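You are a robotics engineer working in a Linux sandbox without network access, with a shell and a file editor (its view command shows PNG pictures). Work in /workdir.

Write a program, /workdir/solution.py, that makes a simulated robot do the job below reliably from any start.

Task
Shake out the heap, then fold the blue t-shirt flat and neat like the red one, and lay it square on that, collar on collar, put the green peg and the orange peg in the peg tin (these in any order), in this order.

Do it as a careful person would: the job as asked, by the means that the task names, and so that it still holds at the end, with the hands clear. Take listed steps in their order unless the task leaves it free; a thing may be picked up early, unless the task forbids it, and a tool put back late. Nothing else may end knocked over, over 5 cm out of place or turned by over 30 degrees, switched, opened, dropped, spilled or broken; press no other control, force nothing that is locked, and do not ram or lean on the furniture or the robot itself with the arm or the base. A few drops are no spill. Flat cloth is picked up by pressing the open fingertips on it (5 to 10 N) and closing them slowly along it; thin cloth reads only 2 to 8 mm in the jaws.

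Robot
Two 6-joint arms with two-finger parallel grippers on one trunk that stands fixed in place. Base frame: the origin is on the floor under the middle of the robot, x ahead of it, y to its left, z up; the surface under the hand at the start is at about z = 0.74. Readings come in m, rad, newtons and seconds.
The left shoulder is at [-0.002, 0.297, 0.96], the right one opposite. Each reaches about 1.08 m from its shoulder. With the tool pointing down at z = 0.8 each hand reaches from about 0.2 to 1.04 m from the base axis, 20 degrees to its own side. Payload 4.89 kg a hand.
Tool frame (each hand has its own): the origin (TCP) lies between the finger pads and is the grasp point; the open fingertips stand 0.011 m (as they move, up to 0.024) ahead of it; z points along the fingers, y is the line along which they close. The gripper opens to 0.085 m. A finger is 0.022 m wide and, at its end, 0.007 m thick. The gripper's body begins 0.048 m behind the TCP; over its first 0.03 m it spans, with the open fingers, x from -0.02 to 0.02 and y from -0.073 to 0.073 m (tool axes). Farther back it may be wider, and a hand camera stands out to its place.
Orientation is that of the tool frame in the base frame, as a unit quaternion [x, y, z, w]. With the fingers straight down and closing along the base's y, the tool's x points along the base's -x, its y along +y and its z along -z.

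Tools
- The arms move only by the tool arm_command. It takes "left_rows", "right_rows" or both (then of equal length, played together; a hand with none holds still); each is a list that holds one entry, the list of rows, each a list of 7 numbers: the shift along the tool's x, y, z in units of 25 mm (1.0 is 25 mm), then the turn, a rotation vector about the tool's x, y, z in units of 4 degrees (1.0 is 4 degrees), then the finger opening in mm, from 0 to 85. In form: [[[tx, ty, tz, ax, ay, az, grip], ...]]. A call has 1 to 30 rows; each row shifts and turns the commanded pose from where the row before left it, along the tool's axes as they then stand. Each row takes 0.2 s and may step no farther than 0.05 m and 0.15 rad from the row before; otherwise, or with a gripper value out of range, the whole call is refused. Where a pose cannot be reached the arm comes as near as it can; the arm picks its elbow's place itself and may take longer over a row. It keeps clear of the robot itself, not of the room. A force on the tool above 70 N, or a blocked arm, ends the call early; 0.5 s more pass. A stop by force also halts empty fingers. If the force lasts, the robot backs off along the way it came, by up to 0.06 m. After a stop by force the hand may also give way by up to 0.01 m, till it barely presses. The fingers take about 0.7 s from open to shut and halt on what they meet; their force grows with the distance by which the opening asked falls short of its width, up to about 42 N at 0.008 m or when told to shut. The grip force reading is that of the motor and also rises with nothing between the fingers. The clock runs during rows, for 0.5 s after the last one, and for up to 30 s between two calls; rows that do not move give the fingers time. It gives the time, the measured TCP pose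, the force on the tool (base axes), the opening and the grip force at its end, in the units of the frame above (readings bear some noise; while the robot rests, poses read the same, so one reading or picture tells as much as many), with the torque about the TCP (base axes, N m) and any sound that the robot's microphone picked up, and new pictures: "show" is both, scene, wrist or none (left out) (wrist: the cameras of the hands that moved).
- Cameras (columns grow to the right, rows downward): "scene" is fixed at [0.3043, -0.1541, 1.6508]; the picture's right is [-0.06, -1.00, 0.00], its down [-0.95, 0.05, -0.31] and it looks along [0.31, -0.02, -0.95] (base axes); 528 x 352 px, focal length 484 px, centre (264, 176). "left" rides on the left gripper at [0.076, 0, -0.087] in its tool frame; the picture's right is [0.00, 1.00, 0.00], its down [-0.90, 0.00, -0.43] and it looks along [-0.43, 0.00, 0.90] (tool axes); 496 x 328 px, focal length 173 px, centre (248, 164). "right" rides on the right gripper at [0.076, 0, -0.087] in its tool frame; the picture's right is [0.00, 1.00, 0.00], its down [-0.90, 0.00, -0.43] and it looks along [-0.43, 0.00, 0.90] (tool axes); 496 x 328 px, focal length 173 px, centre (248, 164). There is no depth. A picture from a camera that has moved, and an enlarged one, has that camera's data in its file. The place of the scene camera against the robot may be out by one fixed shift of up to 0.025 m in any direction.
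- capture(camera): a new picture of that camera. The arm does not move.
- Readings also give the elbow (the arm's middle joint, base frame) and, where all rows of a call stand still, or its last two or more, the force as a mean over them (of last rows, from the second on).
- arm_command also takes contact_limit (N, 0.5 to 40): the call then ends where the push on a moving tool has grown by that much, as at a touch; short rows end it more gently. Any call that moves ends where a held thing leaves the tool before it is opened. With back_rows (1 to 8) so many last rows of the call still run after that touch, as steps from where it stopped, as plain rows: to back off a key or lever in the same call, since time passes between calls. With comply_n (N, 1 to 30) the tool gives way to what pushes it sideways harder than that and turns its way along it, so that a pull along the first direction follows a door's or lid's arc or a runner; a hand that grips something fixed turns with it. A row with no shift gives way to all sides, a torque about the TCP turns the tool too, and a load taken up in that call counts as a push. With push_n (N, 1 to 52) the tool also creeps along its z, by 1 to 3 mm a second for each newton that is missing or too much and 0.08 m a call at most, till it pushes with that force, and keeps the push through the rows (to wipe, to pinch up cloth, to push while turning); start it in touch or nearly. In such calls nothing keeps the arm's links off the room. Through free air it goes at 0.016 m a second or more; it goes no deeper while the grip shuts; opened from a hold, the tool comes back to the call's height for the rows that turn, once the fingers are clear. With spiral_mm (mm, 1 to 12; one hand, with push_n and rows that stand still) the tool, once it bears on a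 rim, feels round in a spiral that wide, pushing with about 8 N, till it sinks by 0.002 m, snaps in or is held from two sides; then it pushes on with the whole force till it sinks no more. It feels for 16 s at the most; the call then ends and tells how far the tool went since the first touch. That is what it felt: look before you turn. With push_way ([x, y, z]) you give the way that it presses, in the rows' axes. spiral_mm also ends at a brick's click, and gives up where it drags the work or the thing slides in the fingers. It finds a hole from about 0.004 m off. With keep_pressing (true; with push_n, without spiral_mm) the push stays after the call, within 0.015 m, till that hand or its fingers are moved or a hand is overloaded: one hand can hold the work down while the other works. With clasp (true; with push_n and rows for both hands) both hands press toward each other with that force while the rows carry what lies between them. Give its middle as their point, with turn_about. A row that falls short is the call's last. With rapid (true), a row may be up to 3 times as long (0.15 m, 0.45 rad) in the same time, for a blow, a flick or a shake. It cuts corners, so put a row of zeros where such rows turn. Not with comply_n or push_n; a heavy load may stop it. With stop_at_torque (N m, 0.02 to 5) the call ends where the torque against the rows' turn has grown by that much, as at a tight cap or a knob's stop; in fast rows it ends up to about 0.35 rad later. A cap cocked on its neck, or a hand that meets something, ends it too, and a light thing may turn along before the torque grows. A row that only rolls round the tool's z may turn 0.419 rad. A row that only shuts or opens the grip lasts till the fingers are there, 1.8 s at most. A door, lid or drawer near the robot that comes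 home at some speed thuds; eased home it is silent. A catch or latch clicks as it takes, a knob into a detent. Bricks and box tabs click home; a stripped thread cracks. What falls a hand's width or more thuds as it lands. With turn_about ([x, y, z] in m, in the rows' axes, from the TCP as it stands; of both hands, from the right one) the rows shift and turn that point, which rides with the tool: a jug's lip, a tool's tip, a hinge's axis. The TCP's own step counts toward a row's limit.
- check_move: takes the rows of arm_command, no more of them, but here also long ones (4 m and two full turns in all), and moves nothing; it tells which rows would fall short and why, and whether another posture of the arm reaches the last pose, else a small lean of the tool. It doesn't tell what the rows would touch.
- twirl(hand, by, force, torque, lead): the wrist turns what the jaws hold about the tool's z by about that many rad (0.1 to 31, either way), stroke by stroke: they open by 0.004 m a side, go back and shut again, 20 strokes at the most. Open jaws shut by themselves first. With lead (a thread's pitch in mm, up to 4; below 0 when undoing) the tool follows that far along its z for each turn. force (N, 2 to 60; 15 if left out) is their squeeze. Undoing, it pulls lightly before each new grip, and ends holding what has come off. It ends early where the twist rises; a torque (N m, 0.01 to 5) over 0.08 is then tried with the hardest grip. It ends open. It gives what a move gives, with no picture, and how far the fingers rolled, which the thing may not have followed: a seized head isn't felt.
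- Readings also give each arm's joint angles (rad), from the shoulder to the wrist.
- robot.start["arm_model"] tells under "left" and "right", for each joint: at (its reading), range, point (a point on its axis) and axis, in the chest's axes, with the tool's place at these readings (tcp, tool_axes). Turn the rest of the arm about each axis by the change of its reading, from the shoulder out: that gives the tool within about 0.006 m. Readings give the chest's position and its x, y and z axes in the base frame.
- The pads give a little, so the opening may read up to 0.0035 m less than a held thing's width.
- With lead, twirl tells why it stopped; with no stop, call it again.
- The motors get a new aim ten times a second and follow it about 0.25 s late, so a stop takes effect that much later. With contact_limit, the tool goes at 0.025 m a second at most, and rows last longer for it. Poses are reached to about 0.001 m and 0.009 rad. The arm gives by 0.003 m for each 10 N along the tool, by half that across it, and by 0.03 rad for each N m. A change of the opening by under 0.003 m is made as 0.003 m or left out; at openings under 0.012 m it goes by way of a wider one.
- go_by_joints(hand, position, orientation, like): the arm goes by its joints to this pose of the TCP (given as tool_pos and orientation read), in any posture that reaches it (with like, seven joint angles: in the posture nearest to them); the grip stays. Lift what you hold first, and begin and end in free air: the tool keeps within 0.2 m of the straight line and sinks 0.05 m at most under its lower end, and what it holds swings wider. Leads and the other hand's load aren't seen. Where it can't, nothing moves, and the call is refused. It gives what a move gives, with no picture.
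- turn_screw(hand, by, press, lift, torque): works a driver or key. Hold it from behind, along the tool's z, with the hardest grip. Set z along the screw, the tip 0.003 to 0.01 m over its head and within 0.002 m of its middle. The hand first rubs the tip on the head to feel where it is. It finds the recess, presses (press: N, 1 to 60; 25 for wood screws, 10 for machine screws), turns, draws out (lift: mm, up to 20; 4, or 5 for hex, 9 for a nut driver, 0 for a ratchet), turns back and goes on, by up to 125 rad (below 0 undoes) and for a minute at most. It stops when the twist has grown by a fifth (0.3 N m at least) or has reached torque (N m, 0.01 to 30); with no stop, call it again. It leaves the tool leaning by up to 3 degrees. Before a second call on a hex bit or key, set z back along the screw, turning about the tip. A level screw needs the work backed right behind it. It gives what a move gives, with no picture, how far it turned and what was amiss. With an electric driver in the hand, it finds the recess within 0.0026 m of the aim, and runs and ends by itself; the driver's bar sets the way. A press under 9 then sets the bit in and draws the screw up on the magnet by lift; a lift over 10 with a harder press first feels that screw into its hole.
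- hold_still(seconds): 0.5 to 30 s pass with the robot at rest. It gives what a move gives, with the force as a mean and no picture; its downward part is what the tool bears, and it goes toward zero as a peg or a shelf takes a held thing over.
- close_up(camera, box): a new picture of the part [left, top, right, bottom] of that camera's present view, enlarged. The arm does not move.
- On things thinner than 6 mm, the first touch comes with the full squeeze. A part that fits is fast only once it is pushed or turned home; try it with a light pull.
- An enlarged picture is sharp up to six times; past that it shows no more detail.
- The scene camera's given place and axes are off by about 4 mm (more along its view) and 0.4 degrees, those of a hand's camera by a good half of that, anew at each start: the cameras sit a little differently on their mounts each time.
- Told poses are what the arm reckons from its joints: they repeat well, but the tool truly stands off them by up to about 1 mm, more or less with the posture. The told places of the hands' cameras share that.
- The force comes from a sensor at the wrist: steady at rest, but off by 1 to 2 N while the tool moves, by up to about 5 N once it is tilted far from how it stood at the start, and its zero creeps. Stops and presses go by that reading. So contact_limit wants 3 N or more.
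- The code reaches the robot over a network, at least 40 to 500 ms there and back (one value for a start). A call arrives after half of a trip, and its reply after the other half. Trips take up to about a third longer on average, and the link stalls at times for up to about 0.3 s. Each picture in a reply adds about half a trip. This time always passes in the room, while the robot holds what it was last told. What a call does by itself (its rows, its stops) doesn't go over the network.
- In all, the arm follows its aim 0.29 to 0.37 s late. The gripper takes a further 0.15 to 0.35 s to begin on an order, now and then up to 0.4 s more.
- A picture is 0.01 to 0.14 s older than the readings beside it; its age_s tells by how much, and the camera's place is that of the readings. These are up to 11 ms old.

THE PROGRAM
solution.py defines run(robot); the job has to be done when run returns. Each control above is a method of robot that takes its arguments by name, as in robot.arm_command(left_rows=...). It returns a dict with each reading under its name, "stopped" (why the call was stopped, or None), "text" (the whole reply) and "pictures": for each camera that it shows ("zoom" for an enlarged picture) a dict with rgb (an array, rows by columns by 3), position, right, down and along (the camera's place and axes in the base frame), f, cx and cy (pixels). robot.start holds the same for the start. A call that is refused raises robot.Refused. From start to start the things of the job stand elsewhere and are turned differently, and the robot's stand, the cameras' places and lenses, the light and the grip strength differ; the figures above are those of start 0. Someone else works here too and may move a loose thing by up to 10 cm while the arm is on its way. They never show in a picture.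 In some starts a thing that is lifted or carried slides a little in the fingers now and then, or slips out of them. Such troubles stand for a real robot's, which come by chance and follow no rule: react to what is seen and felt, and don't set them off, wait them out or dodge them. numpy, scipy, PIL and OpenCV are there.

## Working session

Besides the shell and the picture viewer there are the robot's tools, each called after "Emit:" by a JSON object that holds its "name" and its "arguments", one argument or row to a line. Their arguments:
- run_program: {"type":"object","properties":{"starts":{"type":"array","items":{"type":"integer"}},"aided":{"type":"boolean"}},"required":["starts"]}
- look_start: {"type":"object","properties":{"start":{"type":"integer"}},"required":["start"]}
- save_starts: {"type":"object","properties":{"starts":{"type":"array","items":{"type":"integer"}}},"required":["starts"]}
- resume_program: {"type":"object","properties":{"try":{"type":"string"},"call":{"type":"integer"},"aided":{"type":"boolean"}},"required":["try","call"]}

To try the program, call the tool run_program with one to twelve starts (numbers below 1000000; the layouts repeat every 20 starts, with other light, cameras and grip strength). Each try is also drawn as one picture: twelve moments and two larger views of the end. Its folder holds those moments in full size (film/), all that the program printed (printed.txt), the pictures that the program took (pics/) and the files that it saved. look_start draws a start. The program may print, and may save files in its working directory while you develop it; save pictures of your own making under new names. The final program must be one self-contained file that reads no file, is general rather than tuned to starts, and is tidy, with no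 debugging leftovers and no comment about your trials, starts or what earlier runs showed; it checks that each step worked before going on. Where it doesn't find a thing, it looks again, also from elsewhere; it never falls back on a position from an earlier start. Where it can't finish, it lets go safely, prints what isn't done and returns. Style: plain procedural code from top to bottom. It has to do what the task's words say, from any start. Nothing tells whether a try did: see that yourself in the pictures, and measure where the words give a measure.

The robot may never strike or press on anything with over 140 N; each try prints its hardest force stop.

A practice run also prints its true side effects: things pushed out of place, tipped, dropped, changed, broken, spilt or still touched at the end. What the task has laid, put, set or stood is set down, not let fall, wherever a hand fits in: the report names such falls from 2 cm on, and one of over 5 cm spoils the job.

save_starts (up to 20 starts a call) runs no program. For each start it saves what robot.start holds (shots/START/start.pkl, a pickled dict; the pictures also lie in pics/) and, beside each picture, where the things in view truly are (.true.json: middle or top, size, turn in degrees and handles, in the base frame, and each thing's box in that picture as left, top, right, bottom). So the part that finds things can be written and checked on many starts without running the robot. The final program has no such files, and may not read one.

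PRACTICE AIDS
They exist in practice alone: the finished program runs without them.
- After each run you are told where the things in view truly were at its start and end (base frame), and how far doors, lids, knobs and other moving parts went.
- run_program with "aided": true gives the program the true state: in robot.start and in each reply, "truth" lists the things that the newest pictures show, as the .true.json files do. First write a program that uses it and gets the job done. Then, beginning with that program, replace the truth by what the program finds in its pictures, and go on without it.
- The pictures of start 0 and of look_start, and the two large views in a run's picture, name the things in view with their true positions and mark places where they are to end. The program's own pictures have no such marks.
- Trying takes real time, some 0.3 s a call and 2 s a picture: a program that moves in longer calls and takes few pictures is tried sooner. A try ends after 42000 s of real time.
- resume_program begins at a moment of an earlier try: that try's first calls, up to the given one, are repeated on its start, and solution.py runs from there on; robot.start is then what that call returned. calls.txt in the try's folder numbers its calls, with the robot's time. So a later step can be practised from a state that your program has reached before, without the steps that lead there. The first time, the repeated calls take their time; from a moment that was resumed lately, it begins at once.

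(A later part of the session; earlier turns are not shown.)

Emit:
{"name": "run_program", "arguments": {
  "starts": [10,30,50,70,90,110,130,150,170,190,23,210],
  "aided": true
}}

```text
start 10: the program ran to its end; ended at 141 s after 45 calls; force stops 0; side effects: none; picture: runs/006_start10/film.png
truly, at the start (base frame, m): blue t-shirt middle [0.483, -0.269, 0.773], its own corners (two of the hem, then the upper outer ends) [[0.411, -0.276, 0.741], [0.47, -0.264, 0.741], [0.536, -0.365, 0.741], [0.439, -0.188, 0.741]], the middle of its top edge [0.556, -0.273, 0.742], 19% lying open; green peg middle [0.545, 0.051, 0.748], turned -10.0 degrees; peg tin top [0.555, 0.185, 0.744], turned -90.0 degrees; orange peg middle [0.555, 0.097, 0.748], turned 8.0 degrees; peg tin middle [0.555, 0.185, 0.757], turned -90.0 degrees; blue rag middle [0.617, 0.392, 0.841], its own corners [[0.73, 0.303, 0.841], [0.708, 0.499, 0.841], [0.511, 0.478, 0.841], [0.533, 0.282, 0.841]], 100% lying open; coffee tray leaflet middle [0.849, -0.285, 0.873], turned -90.0 degrees; filter lid middle [0.52, -0.663, 0.855], turned -90.0 degrees; folded red t-shirt middle [0.351, 0.117, 0.771], turned -87.0 degrees; wicker basket middle [0.727, 0.118, 0.77], turned -86.0 degrees; folded cream t-shirt middle [0.361, 0.123, 0.75], turned -90.0 degrees; drip filter middle [0.52, -0.663, 0.823], turned -90.0 degrees; bean jug middle [0.804, 0.378, 0.896], turned -70.0 degrees; enamel cup middle [0.511, -0.66, 0.775], turned 160.0 degrees
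truly, at the end (base frame, m): blue t-shirt middle [0.481, -0.213, 0.748], its own corners (two of the hem, then the upper outer ends) [[0.703, -0.177, 0.761], [0.705, -0.274, 0.758], [0.4, -0.199, 0.771], [0.364, -0.121, 0.761]], the middle of its top edge [0.284, -0.22, 0.742], 58% lying open; green peg middle [0.545, 0.051, 0.748], turned -10.0 degrees; peg tin top [0.555, 0.185, 0.744], turned -90.0 degrees; orange peg middle [0.555, 0.097, 0.748], turned 8.0 degrees; spice mill leaflet middle [0.37, 0.475, 0.84], turned -90.0 degrees; folded red t-shirt middle [0.351, 0.117, 0.771], turned -87.0 degrees; blue rag middle [0.617, 0.392, 0.841], its own corners [[0.73, 0.303, 0.841], [0.708, 0.499, 0.841], [0.511, 0.478, 0.841], [0.533, 0.282, 0.841]], 100% lying open; folded cream t-shirt middle [0.361, 0.123, 0.75], turned -90.0 degrees; bean jug middle [0.804, 0.378, 0.896], turned -70.0 degrees; peg tin middle [0.555, 0.185, 0.757], turned -90.0 degrees

start 30: the program ran to its end; ended at 149 s after 45 calls; force stops 0; side effects: none; picture: runs/006_start30/film.png
truly, at the start (base frame, m): blue t-shirt middle [0.483, -0.269, 0.773], its own corners (two of the hem, then the upper outer ends) [[0.411, -0.276, 0.741], [0.47, -0.264, 0.741], [0.536, -0.365, 0.741], [0.439, -0.188, 0.741]], the middle of its top edge [0.556, -0.273, 0.742], 19% lying open; green peg middle [0.545, 0.051, 0.748], turned -10.0 degrees; peg tin top [0.555, 0.185, 0.744], turned -90.0 degrees; orange peg middle [0.555, 0.097, 0.748], turned 8.0 degrees; blue rag middle [0.617, 0.392, 0.841], its own corners [[0.73, 0.303, 0.841], [0.708, 0.499, 0.841], [0.511, 0.478, 0.841], [0.533, 0.282, 0.841]], 100% lying open; coffee tray leaflet middle [0.849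, -0.285, 0.873], turned -90.0 degrees; peg tin middle [0.555, 0.185, 0.757], turned -90.0 degrees; folded red t-shirt middle [0.351, 0.117, 0.771], turned -87.0 degrees; bean jug middle [0.804, 0.378, 0.896], turned -70.0 degrees; folded cream t-shirt middle [0.361, 0.123, 0.75], turned -90.0 degrees; spice mill leaflet middle [0.37, 0.475, 0.84], turned -90.0 degrees; wicker basket middle [0.727, 0.118, 0.77], turned -86.0 degrees
truly, at the end (base frame, m): blue t-shirt middle [0.482, -0.224, 0.749], its own corners (two of the hem, then the upper outer ends) [[0.702, -0.195, 0.77], [0.646, -0.354, 0.745], [0.417, -0.249, 0.768], [0.369, -0.131, 0.763]], the middle of its top edge [0.286, -0.237, 0.742], 54% lying open; green peg middle [0.545, 0.051, 0.748], turned -10.0 degrees; peg tin top [0.555, 0.185, 0.744], turned -90.0 degrees; orange peg middle [0.555, 0.097, 0.748], turned 8.0 degrees; spice mill leaflet middle [0.37, 0.475, 0.84], turned -90.0 degrees; folded red t-shirt middle [0.351, 0.117, 0.771], turned -87.0 degrees; blue rag middle [0.617, 0.392, 0.841], its own corners [[0.73, 0.303, 0.841], [0.708, 0.499, 0.841], [0.511, 0.478, 0.841], [0.533, 0.282, 0.841]], 100% lying open; folded cream t-shirt middle [0.361, 0.123, 0.75], turned -90.0 degrees; bean jug middle [0.804, 0.378, 0.896], turned -70.0 degrees; peg tin middle [0.555, 0.185, 0.757], turned -90.0 degrees

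start 50: the program ran to its end; ended at 158 s after 49 calls; force stops 0; side effects: none; picture: runs/006_start50/film.png
truly, at the start (base frame, m): blue t-shirt middle [0.483, -0.269, 0.773], its own corners (two of the hem, then the upper outer ends) [[0.411, -0.276, 0.741], [0.47, -0.264, 0.741], [0.536, -0.365, 0.741], [0.439, -0.188, 0.741]], the middle of its top edge [0.556, -0.273, 0.742], 19% lying open; green peg middle [0.545, 0.051, 0.748], turned -10.0 degrees; peg tin top [0.555, 0.185, 0.744], turned -90.0 degrees; orange peg middle [0.555, 0.097, 0.748], turned 8.0 degrees; peg tin middle [0.555, 0.185, 0.757], turned -90.0 degrees; filter lid middle [0.52, -0.663, 0.855], turned -90.0 degrees; coffee tray leaflet middle [0.849, -0.285, 0.873], turned -90.0 degrees; blue rag middle [0.617, 0.392, 0.841], its own corners [[0.73, 0.303, 0.841], [0.708, 0.499, 0.841], [0.511, 0.478, 0.841], [0.533, 0.282, 0.841]], 100% lying open; folded red t-shirt middle [0.351, 0.117, 0.771], turned -87.0 degrees; drip filter middle [0.52, -0.663, 0.823], turned -90.0 degrees; wicker basket middle [0.727, 0.118, 0.77], turned -86.0 degrees; folded cream t-shirt middle [0.361, 0.123, 0.75], turned -90.0 degrees; enamel cup middle [0.511, -0.66, 0.775], turned 160.0 degrees; bean jug middle [0.804, 0.378, 0.896], turned -70.0 degrees
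truly, at the end (base frame, m): blue t-shirt middle [0.323, 0.066, 0.784], its own corners (two of the hem, then the upper outer ends) [[0.424, 0.189, 0.803], [0.302, 0.082, 0.802], [0.304, -0.018, 0.768], [0.234, -0.003, 0.762]], the middle of its top edge [0.334, -0.09, 0.742], 35% lying open; green peg middle [0.545, 0.051, 0.748], turned -10.0 degrees; peg tin top [0.555, 0.185, 0.744], turned -90.0 degrees; orange peg middle [0.555, 0.097, 0.748], turned 8.0 degrees; spice mill leaflet middle [0.37, 0.475, 0.84], turned -90.0 degrees; folded red t-shirt middle [0.351, 0.117, 0.771], turned -87.0 degrees; blue rag middle [0.617, 0.392, 0.841], its own corners [[0.73, 0.303, 0.841], [0.708, 0.499, 0.841], [0.511, 0.478, 0.841], [0.533, 0.282, 0.841]], 100% lying open; folded cream t-shirt middle [0.361, 0.123, 0.75], turned -90.0 degrees; bean jug middle [0.804, 0.378, 0.896], turned -70.0 degrees; peg tin middle [0.555, 0.185, 0.757], turned -90.0 degrees

start 70: the program ran to its end; ended at 149 s after 48 calls; force stops 0; side effects: none; picture: runs/006_start70/film.png
truly, at the start (base frame, m): blue t-shirt middle [0.483, -0.269, 0.773], its own corners (two of the hem, then the upper outer ends) [[0.411, -0.276, 0.741], [0.47, -0.264, 0.741], [0.536, -0.365, 0.741], [0.439, -0.188, 0.741]], the middle of its top edge [0.556, -0.273, 0.742], 19% lying open; green peg middle [0.545, 0.051, 0.748], turned -10.0 degrees; peg tin top [0.555, 0.185, 0.744], turned -90.0 degrees; orange peg middle [0.555, 0.097, 0.748], turned 8.0 degrees; coffee tray leaflet middle [0.849, -0.285, 0.873], turned -90.0 degrees; peg tin middle [0.555, 0.185, 0.757], turned -90.0 degrees; blue rag middle [0.617, 0.392, 0.841], its own corners [[0.73, 0.303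, 0.841], [0.708, 0.499, 0.841], [0.511, 0.478, 0.841], [0.533, 0.282, 0.841]], 100% lying open; filter lid middle [0.52, -0.663, 0.855], turned -90.0 degrees; folded red t-shirt middle [0.351, 0.117, 0.771], turned -87.0 degrees; drip filter middle [0.52, -0.663, 0.823], turned -90.0 degrees; folded cream t-shirt middle [0.361, 0.123, 0.75], turned -90.0 degrees; wicker basket middle [0.727, 0.118, 0.77], turned -86.0 degrees; bean jug middle [0.804, 0.378, 0.896], turned -70.0 degrees; enamel cup middle [0.511, -0.66, 0.775], turned 160.0 degrees; spice mill leaflet middle [0.37, 0.475, 0.84], turned -90.0 degrees; checked napkin middle [0.736, -0.723, 0.76], its own corners [[0.742, -0.6, 0.753], [0.733, -0.705, 0.74], [0.694, -0.838, 0.741], [0.784, -0.707, 0.756]], 24% lying open
truly, at the end (base frame, m): blue t-shirt middle [0.334, 0.135, 0.797], its own corners (two of the hem, then the upper outer ends) [[0.368, 0.13, 0.829], [0.401, 0.054, 0.813], [0.271, 0.059, 0.783], [0.325, 0.134, 0.805]], the middle of its top edge [0.354, 0.225, 0.79], 28% lying open; green peg middle [0.545, 0.051, 0.748], turned -10.0 degrees; peg tin top [0.555, 0.185, 0.744], turned -90.0 degrees; orange peg middle [0.555, 0.097, 0.748], turned 8.0 degrees; spice mill leaflet middle [0.37, 0.475, 0.84], turned -90.0 degrees; folded red t-shirt middle [0.351, 0.117, 0.771], turned -87.0 degrees; blue rag middle [0.617, 0.392, 0.841], its own corners [[0.73, 0.303, 0.841], [0.708, 0.499, 0.841], [0.511, 0.478, 0.841], [0.533, 0.282, 0.841]], 100% lying open; folded cream t-shirt middle [0.361, 0.123, 0.75], turned -90.0 degrees; bean jug middle [0.804, 0.378, 0.896], turned -70.0 degrees; peg tin middle [0.555, 0.185, 0.757], turned -90.0 degrees

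start 90: the program ran to its end; ended at 147 s after 50 calls; force stops 0; side effects: none; picture: runs/006_start90/film.png
truly, at the start (base frame, m): blue t-shirt middle [0.483, -0.269, 0.773], its own corners (two of the hem, then the upper outer ends) [[0.411, -0.276, 0.741], [0.47, -0.264, 0.741], [0.536, -0.365, 0.741], [0.439, -0.188, 0.741]], the middle of its top edge [0.556, -0.273, 0.742], 19% lying open; green peg middle [0.545, 0.051, 0.748], turned -10.0 degrees; peg tin top [0.555, 0.185, 0.744], turned -90.0 degrees; orange peg middle [0.555, 0.097, 0.748], turned 8.0 degrees; coffee tray leaflet middle [0.849, -0.285, 0.873], turned -90.0 degrees; peg tin middle [0.555, 0.185, 0.757], turned -90.0 degrees; filter lid middle [0.52, -0.663, 0.855], turned -90.0 degrees; drip filter middle [0.52, -0.663, 0.823], turned -90.0 degrees; blue rag middle [0.617, 0.392, 0.841], its own corners [[0.73, 0.303, 0.841], [0.708, 0.499, 0.841], [0.511, 0.478, 0.841], [0.533, 0.282, 0.841]], 100% lying open; folded red t-shirt middle [0.351, 0.117, 0.771], turned -87.0 degrees; wicker basket middle [0.727, 0.118, 0.77], turned -86.0 degrees; folded cream t-shirt middle [0.361, 0.123, 0.75], turned -90.0 degrees; enamel cup middle [0.511, -0.66, 0.775], turned 160.0 degrees; bean jug middle [0.804, 0.378, 0.896], turned -70.0 degrees; checked napkin middle [0.736, -0.723, 0.76], its own corners [[0.742, -0.6, 0.753], [0.733, -0.705, 0.74], [0.694, -0.838, 0.741], [0.784, -0.707, 0.756]], 24% lying open
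truly, at the end (base frame, m): blue t-shirt middle [0.354, 0.114, 0.787], its own corners (two of the hem, then the upper outer ends) [[0.428, 0.231, 0.775], [0.416, -0.035, 0.742], [0.404, 0.104, 0.794], [0.303, 0.187, 0.804]], the middle of its top edge [0.423, 0.112, 0.804], 34% lying open; green peg middle [0.545, 0.051, 0.748], turned -10.0 degrees; peg tin top [0.555, 0.185, 0.744], turned -90.0 degrees; orange peg middle [0.555, 0.097, 0.748], turned 8.0 degrees; spice mill leaflet middle [0.37, 0.475, 0.84], turned -90.0 degrees; folded red t-shirt middle [0.351, 0.117, 0.771], turned -87.0 degrees; blue rag middle [0.617, 0.392, 0.841], its own corners [[0.73, 0.303, 0.841], [0.708, 0.499, 0.841], [0.511, 0.478, 0.841], [0.533, 0.282, 0.841]], 100% lying open; folded cream t-shirt middle [0.361, 0.123, 0.75], turned -90.0 degrees; bean jug middle [0.804, 0.378, 0.896], turned -70.0 degrees; peg tin middle [0.555, 0.185, 0.757], turned -90.0 degrees

start 110: the program crashed; ended at 101 s after 34 calls; force stops 0; side effects: none; picture: runs/006_start110/film.png
truly, at the start (base frame, m): blue t-shirt middle [0.483, -0.269, 0.773], its own corners (two of the hem, then the upper outer ends) [[0.411, -0.276, 0.741], [0.47, -0.264, 0.741], [0.536, -0.365, 0.741], [0.439, -0.188, 0.741]], the middle of its top edge [0.556, -0.273, 0.742], 19% lying open; green peg middle [0.545, 0.051, 0.748], turned -10.0 degrees; peg tin top [0.555, 0.185, 0.744], turned -90.0 degrees; orange peg middle [0.555, 0.097, 0.748], turned 8.0 degrees; blue rag middle [0.617, 0.392, 0.841], its own corners [[0.73, 0.303, 0.841], [0.708, 0.499, 0.841], [0.511, 0.478, 0.841], [0.533, 0.282, 0.841]], 100% lying open; peg tin middle [0.555, 0.185, 0.757], turned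 -90.0 degrees; folded red t-shirt middle [0.351, 0.117, 0.771], turned -87.0 degrees; folded cream t-shirt middle [0.361, 0.123, 0.75], turned -90.0 degrees; bean jug middle [0.804, 0.378, 0.896], turned -70.0 degrees; wicker basket middle [0.727, 0.118, 0.77], turned -86.0 degrees; coffee tray leaflet middle [0.849, -0.285, 0.873], turned -90.0 degrees; spice mill leaflet middle [0.37, 0.475, 0.84], turned -90.0 degrees
truly, at the end (base frame, m): blue t-shirt middle [0.485, -0.184, 0.748], its own corners (two of the hem, then the upper outer ends) [[0.695, -0.178, 0.773], [0.672, -0.351, 0.773], [0.401, -0.176, 0.767], [0.384, -0.077, 0.756]], the middle of its top edge [0.292, -0.162, 0.742], 60% lying open; green peg middle [0.545, 0.051, 0.748], turned -10.0 degrees; orange peg middle [0.555, 0.097, 0.748], turned 8.0 degrees; coffee tray leaflet middle [0.849, -0.285, 0.873], turned -90.0 degrees; folded red t-shirt middle [0.351, 0.117, 0.771], turned -87.0 degrees; wicker basket middle [0.727, 0.118, 0.77], turned -86.0 degrees; peg tin middle [0.555, 0.185, 0.757], turned -90.0 degrees
Traceback (most recent call last):
  File "solution.py", line 190, in run
    H=pick(corners(E),s)[0];grab({h:(H-0.025*u-0.012*s*v,rz(a)*down(0))});arc({h:mir(ph,s)},n=7);release({h:(0,-0.03*s,0.07)})
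                                                                          ~~~^^^^^^^^^^^^^^^^^^^
  File "solution.py", line 139, in arc
    return play(P,'arc',**kw)
  File "solution.py", line 35, in play
    r=note(S['robot'].arm_command(**a,**k),tag)
           ~~~~~~~~~~~~~~~~~~~~~~^^^^^^^^^
Refused: row 3 steps farther than a row can; nothing moved

start 130: the program ran to its end; ended at 158 s after 50 calls; force stops 0; side effects: none; picture: runs/006_start130/film.png
truly, at the start (base frame, m): blue t-shirt middle [0.483, -0.269, 0.773], its own corners (two of the hem, then the upper outer ends) [[0.411, -0.276, 0.741], [0.47, -0.263, 0.741], [0.536, -0.364, 0.741], [0.44, -0.188, 0.741]], the middle of its top edge [0.556, -0.273, 0.742], 19% lying open; green peg middle [0.545, 0.052, 0.748], turned -10.0 degrees; peg tin top [0.555, 0.185, 0.744], turned -90.0 degrees; orange peg middle [0.555, 0.097, 0.748], turned 8.0 degrees; peg tin middle [0.555, 0.185, 0.757], turned -90.0 degrees; blue rag middle [0.617, 0.392, 0.841], its own corners [[0.73, 0.303, 0.841], [0.708, 0.499, 0.841], [0.511, 0.478, 0.841], [0.533, 0.282, 0.841]], 100% lying open; folded red t-shirt middle [0.351, 0.117, 0.771], turned -87.0 degrees; coffee tray leaflet middle [0.849, -0.285, 0.873], turned -90.0 degrees; wicker basket middle [0.727, 0.118, 0.77], turned -86.0 degrees; folded cream t-shirt middle [0.361, 0.123, 0.75], turned -90.0 degrees; bean jug middle [0.804, 0.378, 0.896], turned -70.0 degrees; filter lid middle [0.52, -0.663, 0.855], turned -90.0 degrees; spice mill leaflet middle [0.37, 0.475, 0.84], turned -90.0 degrees; drip filter middle [0.52, -0.663, 0.823], turned -90.0 degrees
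truly, at the end (base frame, m): blue t-shirt middle [0.35, 0.139, 0.793], its own corners (two of the hem, then the upper outer ends) [[0.437, 0.234, 0.777], [0.453, 0.083, 0.822], [0.361, 0.095, 0.783], [0.357, 0.23, 0.741]], the middle of its top edge [0.404, 0.105, 0.783], 29% lying open; green peg middle [0.545, 0.052, 0.748], turned -10.0 degrees; peg tin top [0.555, 0.185, 0.744], turned -90.0 degrees; orange peg middle [0.555, 0.097, 0.748], turned 8.0 degrees; spice mill leaflet middle [0.37, 0.475, 0.84], turned -90.0 degrees; folded red t-shirt middle [0.351, 0.117, 0.771], turned -87.0 degrees; blue rag middle [0.617, 0.392, 0.841], its own corners [[0.73, 0.303, 0.841], [0.708, 0.499, 0.841], [0.511, 0.478, 0.841], [0.533, 0.282, 0.841]], 100% lying open; folded cream t-shirt middle [0.361, 0.123, 0.75], turned -90.0 degrees; bean jug middle [0.804, 0.378, 0.896], turned -70.0 degrees; peg tin middle [0.555, 0.185, 0.757], turned -90.0 degrees

start 150: the program ran to its end; ended at 156 s after 50 calls; force stops 0; side effects: none; picture: runs/006_start150/film.png
truly, at the start (base frame, m): blue t-shirt middle [0.483, -0.269, 0.773], its own corners (two of the hem, then the upper outer ends) [[0.411, -0.276, 0.741], [0.47, -0.263, 0.741], [0.536, -0.364, 0.741], [0.44, -0.188, 0.741]], the middle of its top edge [0.556, -0.273, 0.742], 19% lying open; green peg middle [0.545, 0.052, 0.748], turned -10.0 degrees; peg tin top [0.555, 0.185, 0.744], turned -90.0 degrees; orange peg middle [0.555, 0.097, 0.748], turned 8.0 degrees; wicker basket middle [0.727, 0.118, 0.77], turned -86.0 degrees; peg tin middle [0.555, 0.185, 0.757], turned -90.0 degrees; blue rag middle [0.617, 0.392, 0.841], its own corners [[0.73, 0.303, 0.841],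 [0.708, 0.499, 0.841], [0.511, 0.478, 0.841], [0.533, 0.282, 0.841]], 100% lying open; bean jug middle [0.804, 0.378, 0.896], turned -70.0 degrees; coffee tray leaflet middle [0.849, -0.285, 0.873], turned -90.0 degrees; folded red t-shirt middle [0.351, 0.117, 0.771], turned -87.0 degrees; folded cream t-shirt middle [0.361, 0.123, 0.75], turned -90.0 degrees; filter lid middle [0.52, -0.663, 0.855], turned -90.0 degrees; drip filter middle [0.52, -0.663, 0.823], turned -90.0 degrees
truly, at the end (base frame, m): blue t-shirt middle [0.348, 0.116, 0.798], its own corners (two of the hem, then the upper outer ends) [[0.45, 0.137, 0.8], [0.456, 0.069, 0.793], [0.358, 0.128, 0.793], [0.323, 0.12, 0.807]], the middle of its top edge [0.447, 0.114, 0.82], 22% lying open; green peg middle [0.545, 0.052, 0.748], turned -10.0 degrees; peg tin top [0.555, 0.185, 0.744], turned -90.0 degrees; orange peg middle [0.555, 0.097, 0.748], turned 8.0 degrees; spice mill leaflet middle [0.37, 0.475, 0.84], turned -90.0 degrees; folded red t-shirt middle [0.351, 0.117, 0.771], turned -87.0 degrees; blue rag middle [0.617, 0.392, 0.841], its own corners [[0.73, 0.303, 0.841], [0.708, 0.499, 0.841], [0.511, 0.478, 0.841], [0.533, 0.282, 0.841]], 100% lying open; folded cream t-shirt middle [0.361, 0.123, 0.75], turned -90.0 degrees; bean jug middle [0.804, 0.378, 0.896], turned -70.0 degrees; peg tin middle [0.555, 0.185, 0.757], turned -90.0 degrees

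start 170: the program ran to its end; ended at 44 s after 16 calls; force stops 0; side effects: none; picture: runs/006_start170/film.png
truly, at the start (base frame, m): blue t-shirt middle [0.483, -0.269, 0.773], its own corners (two of the hem, then the upper outer ends) [[0.411, -0.276, 0.741], [0.47, -0.264, 0.741], [0.536, -0.365, 0.741], [0.439, -0.188, 0.741]], the middle of its top edge [0.556, -0.273, 0.742], 19% lying open; green peg middle [0.545, 0.051, 0.748], turned -10.0 degrees; peg tin top [0.555, 0.185, 0.744], turned -90.0 degrees; orange peg middle [0.555, 0.097, 0.748], turned 8.0 degrees; blue rag middle [0.617, 0.392, 0.841], its own corners [[0.73, 0.303, 0.841], [0.708, 0.499, 0.841], [0.511, 0.478, 0.841], [0.533, 0.282, 0.841]], 100% lying open; peg tin middle [0.555, 0.185, 0.757], turned -90.0 degrees; coffee tray leaflet middle [0.849, -0.285, 0.873], turned -90.0 degrees; bean jug middle [0.804, 0.378, 0.896], turned -70.0 degrees; wicker basket middle [0.727, 0.118, 0.77], turned -86.0 degrees; filter lid middle [0.52, -0.663, 0.855], turned -90.0 degrees; drip filter middle [0.52, -0.663, 0.823], turned -90.0 degrees; folded red t-shirt middle [0.351, 0.117, 0.771], turned -87.0 degrees; folded cream t-shirt middle [0.361, 0.123, 0.75], turned -90.0 degrees; enamel cup middle [0.511, -0.66, 0.775], turned 160.0 degrees; spice mill leaflet middle [0.37, 0.475, 0.84], turned -90.0 degrees; checked napkin middle [0.736, -0.723, 0.76], its own corners [[0.742, -0.6, 0.753], [0.733, -0.705, 0.74], [0.694, -0.838, 0.741], [0.784, -0.707, 0.756]], 24% lying open
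truly, at the end (base frame, m): blue t-shirt middle [0.451, -0.282, 0.747], its own corners (two of the hem, then the upper outer ends) [[0.291, -0.125, 0.747], [0.568, -0.072, 0.745], [0.691, -0.337, 0.749], [0.3, -0.367, 0.754]], the middle of its top edge [0.452, -0.259, 0.746], 63% lying open; green peg middle [0.545, 0.051, 0.748], turned -10.0 degrees; peg tin top [0.555, 0.185, 0.744], turned -90.0 degrees; orange peg middle [0.555, 0.097, 0.748], turned 8.0 degrees; blue rag middle [0.617, 0.392, 0.841], its own corners [[0.73, 0.303, 0.841], [0.708, 0.499, 0.841], [0.511, 0.478, 0.841], [0.533, 0.282, 0.841]], 100% lying open; peg tin middle [0.555, 0.185, 0.757], turned -90.0 degrees; folded red t-shirt middle [0.351, 0.117, 0.771], turned -87.0 degrees; folded cream t-shirt middle [0.361, 0.123, 0.75], turned -90.0 degrees; spice mill leaflet middle [0.37, 0.475, 0.84], turned -90.0 degrees; bean jug middle [0.804, 0.378, 0.896], turned -70.0 degrees; wicker basket middle [0.727, 0.118, 0.77], turned -86.0 degrees; coffee tray leaflet middle [0.849, -0.285, 0.873], turned -90.0 degrees

start 190: the program ran to its end; ended at 59 s after 16 calls; force stops 0; side effects: none; picture: runs/006_start190/film.png
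truly, at the start (base frame, m): blue t-shirt middle [0.483, -0.269, 0.773], its own corners (two of the hem, then the upper outer ends) [[0.411, -0.276, 0.741], [0.47, -0.263, 0.741], [0.536, -0.364, 0.741], [0.44, -0.188, 0.741]], the middle of its top edge [0.556, -0.273, 0.742], 19% lying open; green peg middle [0.545, 0.052, 0.748], turned -10.0 degrees; peg tin top [0.555, 0.185, 0.744], turned -90.0 degrees; orange peg middle [0.555, 0.097, 0.748], turned 8.0 degrees; bean jug middle [0.804, 0.378, 0.896], turned -70.0 degrees; blue rag middle [0.617, 0.392, 0.841], its own corners [[0.73, 0.303, 0.841], [0.708, 0.499, 0.841], [0.511, 0.478, 0.841], [0.533, 0.282, 0.841]], 100% lying open; wicker basket middle [0.727, 0.118, 0.77], turned -86.0 degrees; peg tin middle [0.555, 0.185, 0.757], turned -90.0 degrees; coffee tray leaflet middle [0.849, -0.285, 0.873], turned -90.0 degrees; filter lid middle [0.52, -0.663, 0.855], turned -90.0 degrees; folded red t-shirt middle [0.351, 0.117, 0.771], turned -87.0 degrees; drip filter middle [0.52, -0.663, 0.823], turned -90.0 degrees; folded cream t-shirt middle [0.361, 0.123, 0.75], turned -90.0 degrees
truly, at the end (base frame, m): blue t-shirt middle [0.433, -0.298, 0.75], its own corners (two of the hem, then the upper outer ends) [[0.301, -0.12, 0.743], [0.588, -0.146, 0.752], [0.645, -0.354, 0.756], [0.267, -0.336, 0.746]], the middle of its top edge [0.436, -0.266, 0.757], 57% lying open; green peg middle [0.545, 0.052, 0.748], turned -10.0 degrees; peg tin top [0.555, 0.185, 0.744], turned -90.0 degrees; orange peg middle [0.555, 0.097, 0.748], turned 8.0 degrees; blue rag middle [0.617, 0.392, 0.841], its own corners [[0.73, 0.303, 0.841], [0.708, 0.499, 0.841], [0.511, 0.478, 0.841], [0.533, 0.282, 0.841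]], 100% lying open; peg tin middle [0.555, 0.185, 0.757], turned -90.0 degrees; folded red t-shirt middle [0.351, 0.117, 0.771], turned -87.0 degrees; folded cream t-shirt middle [0.361, 0.123, 0.75], turned -90.0 degrees; spice mill leaflet middle [0.37, 0.475, 0.84], turned -90.0 degrees; bean jug middle [0.804, 0.378, 0.896], turned -70.0 degrees; wicker basket middle [0.727, 0.118, 0.77], turned -86.0 degrees; coffee tray leaflet middle [0.849, -0.285, 0.873], turned -90.0 degrees

start 23: the program ran to its end; ended at 55 s after 16 calls; force stops 0; side effects: none; picture: runs/006_start23/film.png
truly, at the start (base frame, m): blue t-shirt middle [0.477, -0.331, 0.773], its own corners (two of the hem, then the upper outer ends) [[0.549, -0.324, 0.741], [0.49, -0.336, 0.741], [0.425, -0.235, 0.741], [0.521, -0.411, 0.741]], the middle of its top edge [0.404, -0.327, 0.742], 19% lying open; green peg middle [0.57, 0.002, 0.748], turned 0.0 degrees; peg tin top [0.555, 0.135, 0.744], turned -90.0 degrees; orange peg middle [0.555, 0.047, 0.748], turned 8.0 degrees; peg tin middle [0.555, 0.135, 0.757], turned -90.0 degrees; folded red t-shirt middle [0.363, 0.067, 0.771], turned -89.0 degrees; blue rag middle [0.617, 0.342, 0.841], its own corners [[0.73, 0.253, 0.841], [0.708, 0.449, 0.841], [0.511, 0.428, 0.841], [0.533, 0.232, 0.841]], 100% lying open; folded cream t-shirt middle [0.373, 0.07, 0.75], turned -92.0 degrees; wicker basket middle [0.764, 0.033, 0.77], turned -95.0 degrees; filter lid middle [0.52, -0.713, 0.855], turned -90.0 degrees; drip filter middle [0.52, -0.713, 0.823], turned -90.0 degrees; bean jug middle [0.804, 0.328, 0.896], turned -70.0 degrees; coffee tray leaflet middle [0.849, -0.335, 0.873], turned -90.0 degrees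; enamel cup middle [0.511, -0.709, 0.775], turned 160.0 degrees; spice mill leaflet middle [0.37, 0.425, 0.84], turned -90.0 degrees
truly, at the end (base frame, m): blue t-shirt middle [0.461, -0.3, 0.749], its own corners (two of the hem, then the upper outer ends) [[0.559, -0.069, 0.75], [0.304, -0.141, 0.745], [0.316, -0.439, 0.742], [0.563, -0.324, 0.751]], the middle of its top edge [0.5, -0.453, 0.748], 73% lying open; green peg middle [0.57, 0.002, 0.748], turned 0.0 degrees; peg tin top [0.555, 0.135, 0.744], turned -90.0 degrees; orange peg middle [0.555, 0.047, 0.748], turned 8.0 degrees; blue rag middle [0.617, 0.342, 0.841], its own corners [[0.73, 0.253, 0.841], [0.708, 0.449, 0.841], [0.511, 0.428, 0.841], [0.533, 0.232, 0.841]], 100% lying open; peg tin middle [0.555, 0.135, 0.757], turned -90.0 degrees; folded red t-shirt middle [0.363, 0.067, 0.771], turned -89.0 degrees; folded cream t-shirt middle [0.373, 0.07, 0.75], turned -92.0 degrees; spice mill leaflet middle [0.37, 0.425, 0.84], turned -90.0 degrees; bean jug middle [0.804, 0.328, 0.896], turned -70.0 degrees; coffee tray leaflet middle [0.849, -0.335, 0.873], turned -90.0 degrees; wicker basket middle [0.764, 0.033, 0.77], turned -95.0 degrees

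start 210: the program ran to its end; ended at 158 s after 55 calls; force stops 0; side effects: none; picture: runs/006_start210/film.png
truly, at the start (base frame, m): blue t-shirt middle [0.483, -0.269, 0.773], its own corners (two of the hem, then the upper outer ends) [[0.411, -0.276, 0.741], [0.47, -0.264, 0.741], [0.536, -0.365, 0.741], [0.439, -0.188, 0.741]], the middle of its top edge [0.556, -0.273, 0.742], 19% lying open; green peg middle [0.545, 0.051, 0.748], turned -10.0 degrees; peg tin top [0.555, 0.185, 0.744], turned -90.0 degrees; orange peg middle [0.555, 0.097, 0.748], turned 8.0 degrees; peg tin middle [0.555, 0.185, 0.757], turned -90.0 degrees; folded red t-shirt middle [0.351, 0.117, 0.771], turned -87.0 degrees; wicker basket middle [0.727, 0.118, 0.77], turned -86.0 degrees; blue rag middle [0.617, 0.392, 0.841], its own corners [[0.73, 0.303, 0.841], [0.708, 0.499, 0.841], [0.511, 0.478, 0.841], [0.533, 0.282, 0.841]], 100% lying open; folded cream t-shirt middle [0.361, 0.123, 0.75], turned -90.0 degrees; bean jug middle [0.804, 0.378, 0.896], turned -70.0 degrees; spice mill leaflet middle [0.37, 0.475, 0.84], turned -90.0 degrees; coffee tray leaflet middle [0.849, -0.285, 0.873], turned -90.0 degrees
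truly, at the end (base frame, m): blue t-shirt middle [0.347, 0.117, 0.799], its own corners (two of the hem, then the upper outer ends) [[0.454, 0.165, 0.796], [0.475, 0.077, 0.802], [0.349, 0.137, 0.804], [0.346, 0.194, 0.788]], the middle of its top edge [0.427, 0.081, 0.795], 25% lying open; green peg middle [0.545, 0.051, 0.748], turned -10.0 degrees; peg tin top [0.555, 0.185, 0.744], turned -90.0 degrees; orange peg middle [0.555, 0.097, 0.748], turned 8.0 degrees; spice mill leaflet middle [0.37, 0.475, 0.84], turned -90.0 degrees; folded red t-shirt middle [0.351, 0.117, 0.771], turned -87.0 degrees; blue rag middle [0.617, 0.392, 0.841], its own corners [[0.73, 0.303, 0.841], [0.708, 0.499, 0.841], [0.511, 0.478, 0.841], [0.533, 0.282, 0.841]], 100% lying open; folded cream t-shirt middle [0.361, 0.123, 0.75], turned -90.0 degrees; bean jug middle [0.804, 0.378, 0.896], turned -70.0 degrees; peg tin middle [0.555, 0.185, 0.757], turned -90.0 degrees
```

```bash
cd /workdir; ls runs | tr '\n' ' '; cat runs/*_start50/log.txt | cut -c1-150 | head -40
```

```text
002_start0 003_start1 003_start10 003_start11 003_start3 006_start10 006_start110 006_start130 006_start150 006_start170 006_start190 006_start210 006_start23 006_start30 006_start50 006_start70 006_start90 A2 a 0.09 2m
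approach t=4.2 l:[ 0.448 -0.187  0.77 ] F[-1.  -0.9  1. ] o=40.0 r:[ 0.535 -0.341  0.769] F[0.3 0.3 1.8] o=40.4   [4041]
pinch a t=10.9 l:[ 0.449 -0.189  0.769] F[-1.7 -2.2  7.6] o=7.6 r:[ 0.535 -0.341  0.768] F[-0.7 -0.1  7.8] o=4.4   [4538]
lift t=14.6 l:[ 0.528 -0.076  1.127] F[-1.6 -3.8 -0.2] o=7.2 r:[ 0.53  -0.473  1.128] F[0.4 0.8 0.6] o=4.0   [4716]
shake2 t=16.3 l:[ 0.528 -0.076  1.127] F[-1.4 -3.4 -0.1] o=7.2 r:[ 0.53  -0.473  1.128] F[0.2 0.8 0.4] o=4.0   [4784]
lay1 t=20.0 l:[ 0.361 -0.069  0.785] F[-1.3 -5.1  0.3] o=7.2 r:[ 0.36  -0.478  0.785] F[1.4 3.3 0.8] o=4.0   [4964]
release t=23.2 l:[ 0.362 -0.049  0.865] F[-0.6 -1.5  0.2] o=30.0 r:[ 0.361 -0.499  0.866] F[ 1.1 -0.9  0.8] o=30.0   [5096]
 t=26.7 l:[0.481 0.225 1.051] F[-0.3 -0.4  0.3] o=30.0 r:[ 0.501 -0.276  1.08 ] F[-0.8  0.1  0. ] o=85.3   [5108]
     own [ 0.611 -0.125  0.573 -0.408  0.383 -0.429  0.362 -0.06 ] neck [0.438, -0.237, 0.75] 0.59 0.779
approach t=31.0 l:[ 0.595 -0.136  0.769] F[-0.7 -1.2  1.5] o=36.0 r:[ 0.561 -0.39   0.77 ] F[0.9 0.3 0.9] o=36.0   [5138]
pinch a t=33.4 l:[ 0.595 -0.138  0.767] F[-2.8  0.1  8.7] o=3.2 r:[ 0.561 -0.389  0.767] F[-1.2  0.3  6.9] o=3.2   [5233]
lift t=36.9 l:[ 0.331 -0.101  1.236] F[-1.3 -2.3 -0.2] o=3.2 r:[ 0.329 -0.36   1.236] F[ 0.2 -0.2  0.3] o=3.2   [5354]
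    scene {'centre': [0.32, -0.233, 1.014], 'top_z': 1.235, 'own_corners': [[0.334, -0.094, 1.219], [0.33, -0.374, 1.22], [0.341, -0.433, 0.884], [0.2
       {'centre': [0.317, -0.235, 1.013], 'top_z': 1.234, 'own_corners': [[0.334, -0.095, 1.219], [0.33, -0.375, 1.22], [0.322, -0.443, 0.885], [0.277
lay2 t=41.5 l:[ 0.672 -0.1    0.775] F[-0.8 -0.8  0.6] o=3.2 r:[ 0.672 -0.359  0.777] F[ 0.4 -0.1  0.5] o=3.2   [5517]
release t=44.6 l:[ 0.691 -0.101  0.856] F[-1.6 -1.  -0.5] o=30.4 r:[ 0.692 -0.36   0.858] F[ 0.1 -0.2  0.2] o=30.0   [5609]
 t=48.2 l:[0.481 0.224 1.051] F[ 0.1 -0.6 -0.1] o=30.4 r:[ 0.5   -0.275  1.079] F[-0.4 -0.4  0.7] o=85.3   [5622]
     own [ 0.692 -0.085  0.691 -0.373  0.359 -0.465  0.369 -0.082] neck [0.282, -0.228, 0.742] 0.92 0.786
approach t=52.0 l:[ 0.663 -0.097  0.77 ] F[0.4 0.4 0.4] o=36.4 r:[ 0.404 -0.113  0.768] F[-0.3  0.4  1.1] o=35.6   [5659]
pinch a t=55.9 l:[ 0.665 -0.098  0.767] F[-1.2 -1.7  7.4] o=3.6 r:[ 0.405 -0.112  0.768] F[-1.4 -0.3  7.8] o=4.4   [5821]
arc t=58.7 l:[ 0.663 -0.18   0.776] F[-0.6  0.   1.3] o=3.6 r:[ 0.403 -0.171  0.777] F[ 1.3 -0.9  1.7] o=4.0   [5912]
release t=62.0 l:[ 0.683 -0.21   0.845] F[-0.5  0.9 -0.2] o=30.4 r:[ 0.402 -0.202  0.846] F[ 1.  -0.5  0.6] o=30.0   [6078]
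 t=65.1 l:[0.479 0.224 1.049] F[ 0.  -1.2 -0.1] o=30.4 r:[ 0.501 -0.274  1.081] F[-0.1 -0.6  0.3] o=85.3   [6087]
approach t=68.2 l:[0.479 0.224 1.05 ] F[-0.2 -0.6  0. ] o=30.4 r:[ 0.575 -0.362  0.768] F[-0.1  0.5  0.1] o=36.0   [6109]
pinch a t=74.9 l:[0.479 0.224 1.05 ] F[-0.4 -0.5 -0.2] o=30.4 r:[ 0.575 -0.361  0.766] F[-2.   0.5  8. ] o=5.6   [6373]
arc t=77.1 l:[0.479 0.224 1.05 ] F[-0.1 -0.6  0.1] o=30.4 r:[ 0.576 -0.268  0.774] F[-1.2  1.   0.1] o=3.6   [6478]
release t=80.2 l:[0.479 0.224 1.05 ] F[-0.2 -0.5  0.4] o=30.4 r:[ 0.576 -0.239  0.844] F[-1.2  1.6 -1. ] o=30.4   [6611]
 t=82.3 l:[0.482 0.225 1.05 ] F[-0.5 -0.9  0.6] o=30.4 r:[ 0.5   -0.275  1.079] F[-1.3  0.4  0.3] o=84.8   [6618]
     own [ 0.69  -0.186  0.64  -0.359  0.412 -0.441  0.383 -0.129] neck [0.284, -0.222, 0.742] 0.63 0.785
approach t=85.6 l:[0.482 0.226 1.05 ] F[-0.4 -1.5  1.2] o=30.4 r:[ 0.445 -0.412  0.77 ] F[-0.1  0.4  0.7] o=36.0   [6646]
pinch a t=88.1 l:[0.481 0.226 1.05 ] F[-0.4 -1.1  1. ] o=30.4 r:[ 0.446 -0.411  0.766] F[0.7 1.4 8.1] o=2.4   [6736]
arc t=91.0 l:[0.482 0.226 1.05 ] F[ 0.5 -0.9  0.8] o=30.4 r:[ 0.392 -0.193  0.774] F[-0.8  1.8 -1.2] o=2.4   [6825]
release t=94.0 l:[0.481 0.225 1.05 ] F[ 0.5 -1.1  1.1] o=30.4 r:[ 0.392 -0.164  0.844] F[-0.8  1.6 -1.2] o=30.4   [6910]
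 t=96.1 l:[0.481 0.225 1.05 ] F[ 0.8 -0.5  1.1] o=30.4 r:[ 0.5   -0.275  1.081] F[-0.8  0.2 -0.1] o=84.8   [6925]
     own [ 0.69  -0.186  0.637 -0.358  0.372 -0.212  0.383 -0.129] neck [0.286, -0.224, 0.742] 0.52 0.785
approach t=100.8 l:[ 0.651 -0.2    0.774] F[-1.2 -0.9  2. ] o=36.4 r:[ 0.635 -0.343  0.77 ] F[ 0.5 -0.2  0.5] o=36.4   [6953]
pinch a t=105.1 l:[ 0.651 -0.201  0.771] F[-1.3 -0.3  8.3] o=4.8 r:[ 0.636 -0.342  0.768] F[1.7 0.3 6.8] o=2.7   [7125]
arc t=108.9 l:[ 0.328 -0.157  0.807] F[-0.4 -0.9  1.6] o=4.8 r:[ 0.314 -0.3    0.817] F[ 1.  -0.3  0.7] o=2.7   [7355]
release t=112.0 l:[ 0.308 -0.157  0.877] F[-0.4 -0.6  0.9] o=30.0 r:[ 0.293 -0.301  0.886] F[ 0.  -0.2  0.4] o=30.0   [7447]
 t=115.8 l:[0.481 0.226 1.05 ] F[-0.7  0.  -0.3] o=30.0 r:[ 0.502 -0.276  1.08 ] F[-0.8  0.   0.2] o=84.8   [7472]
```

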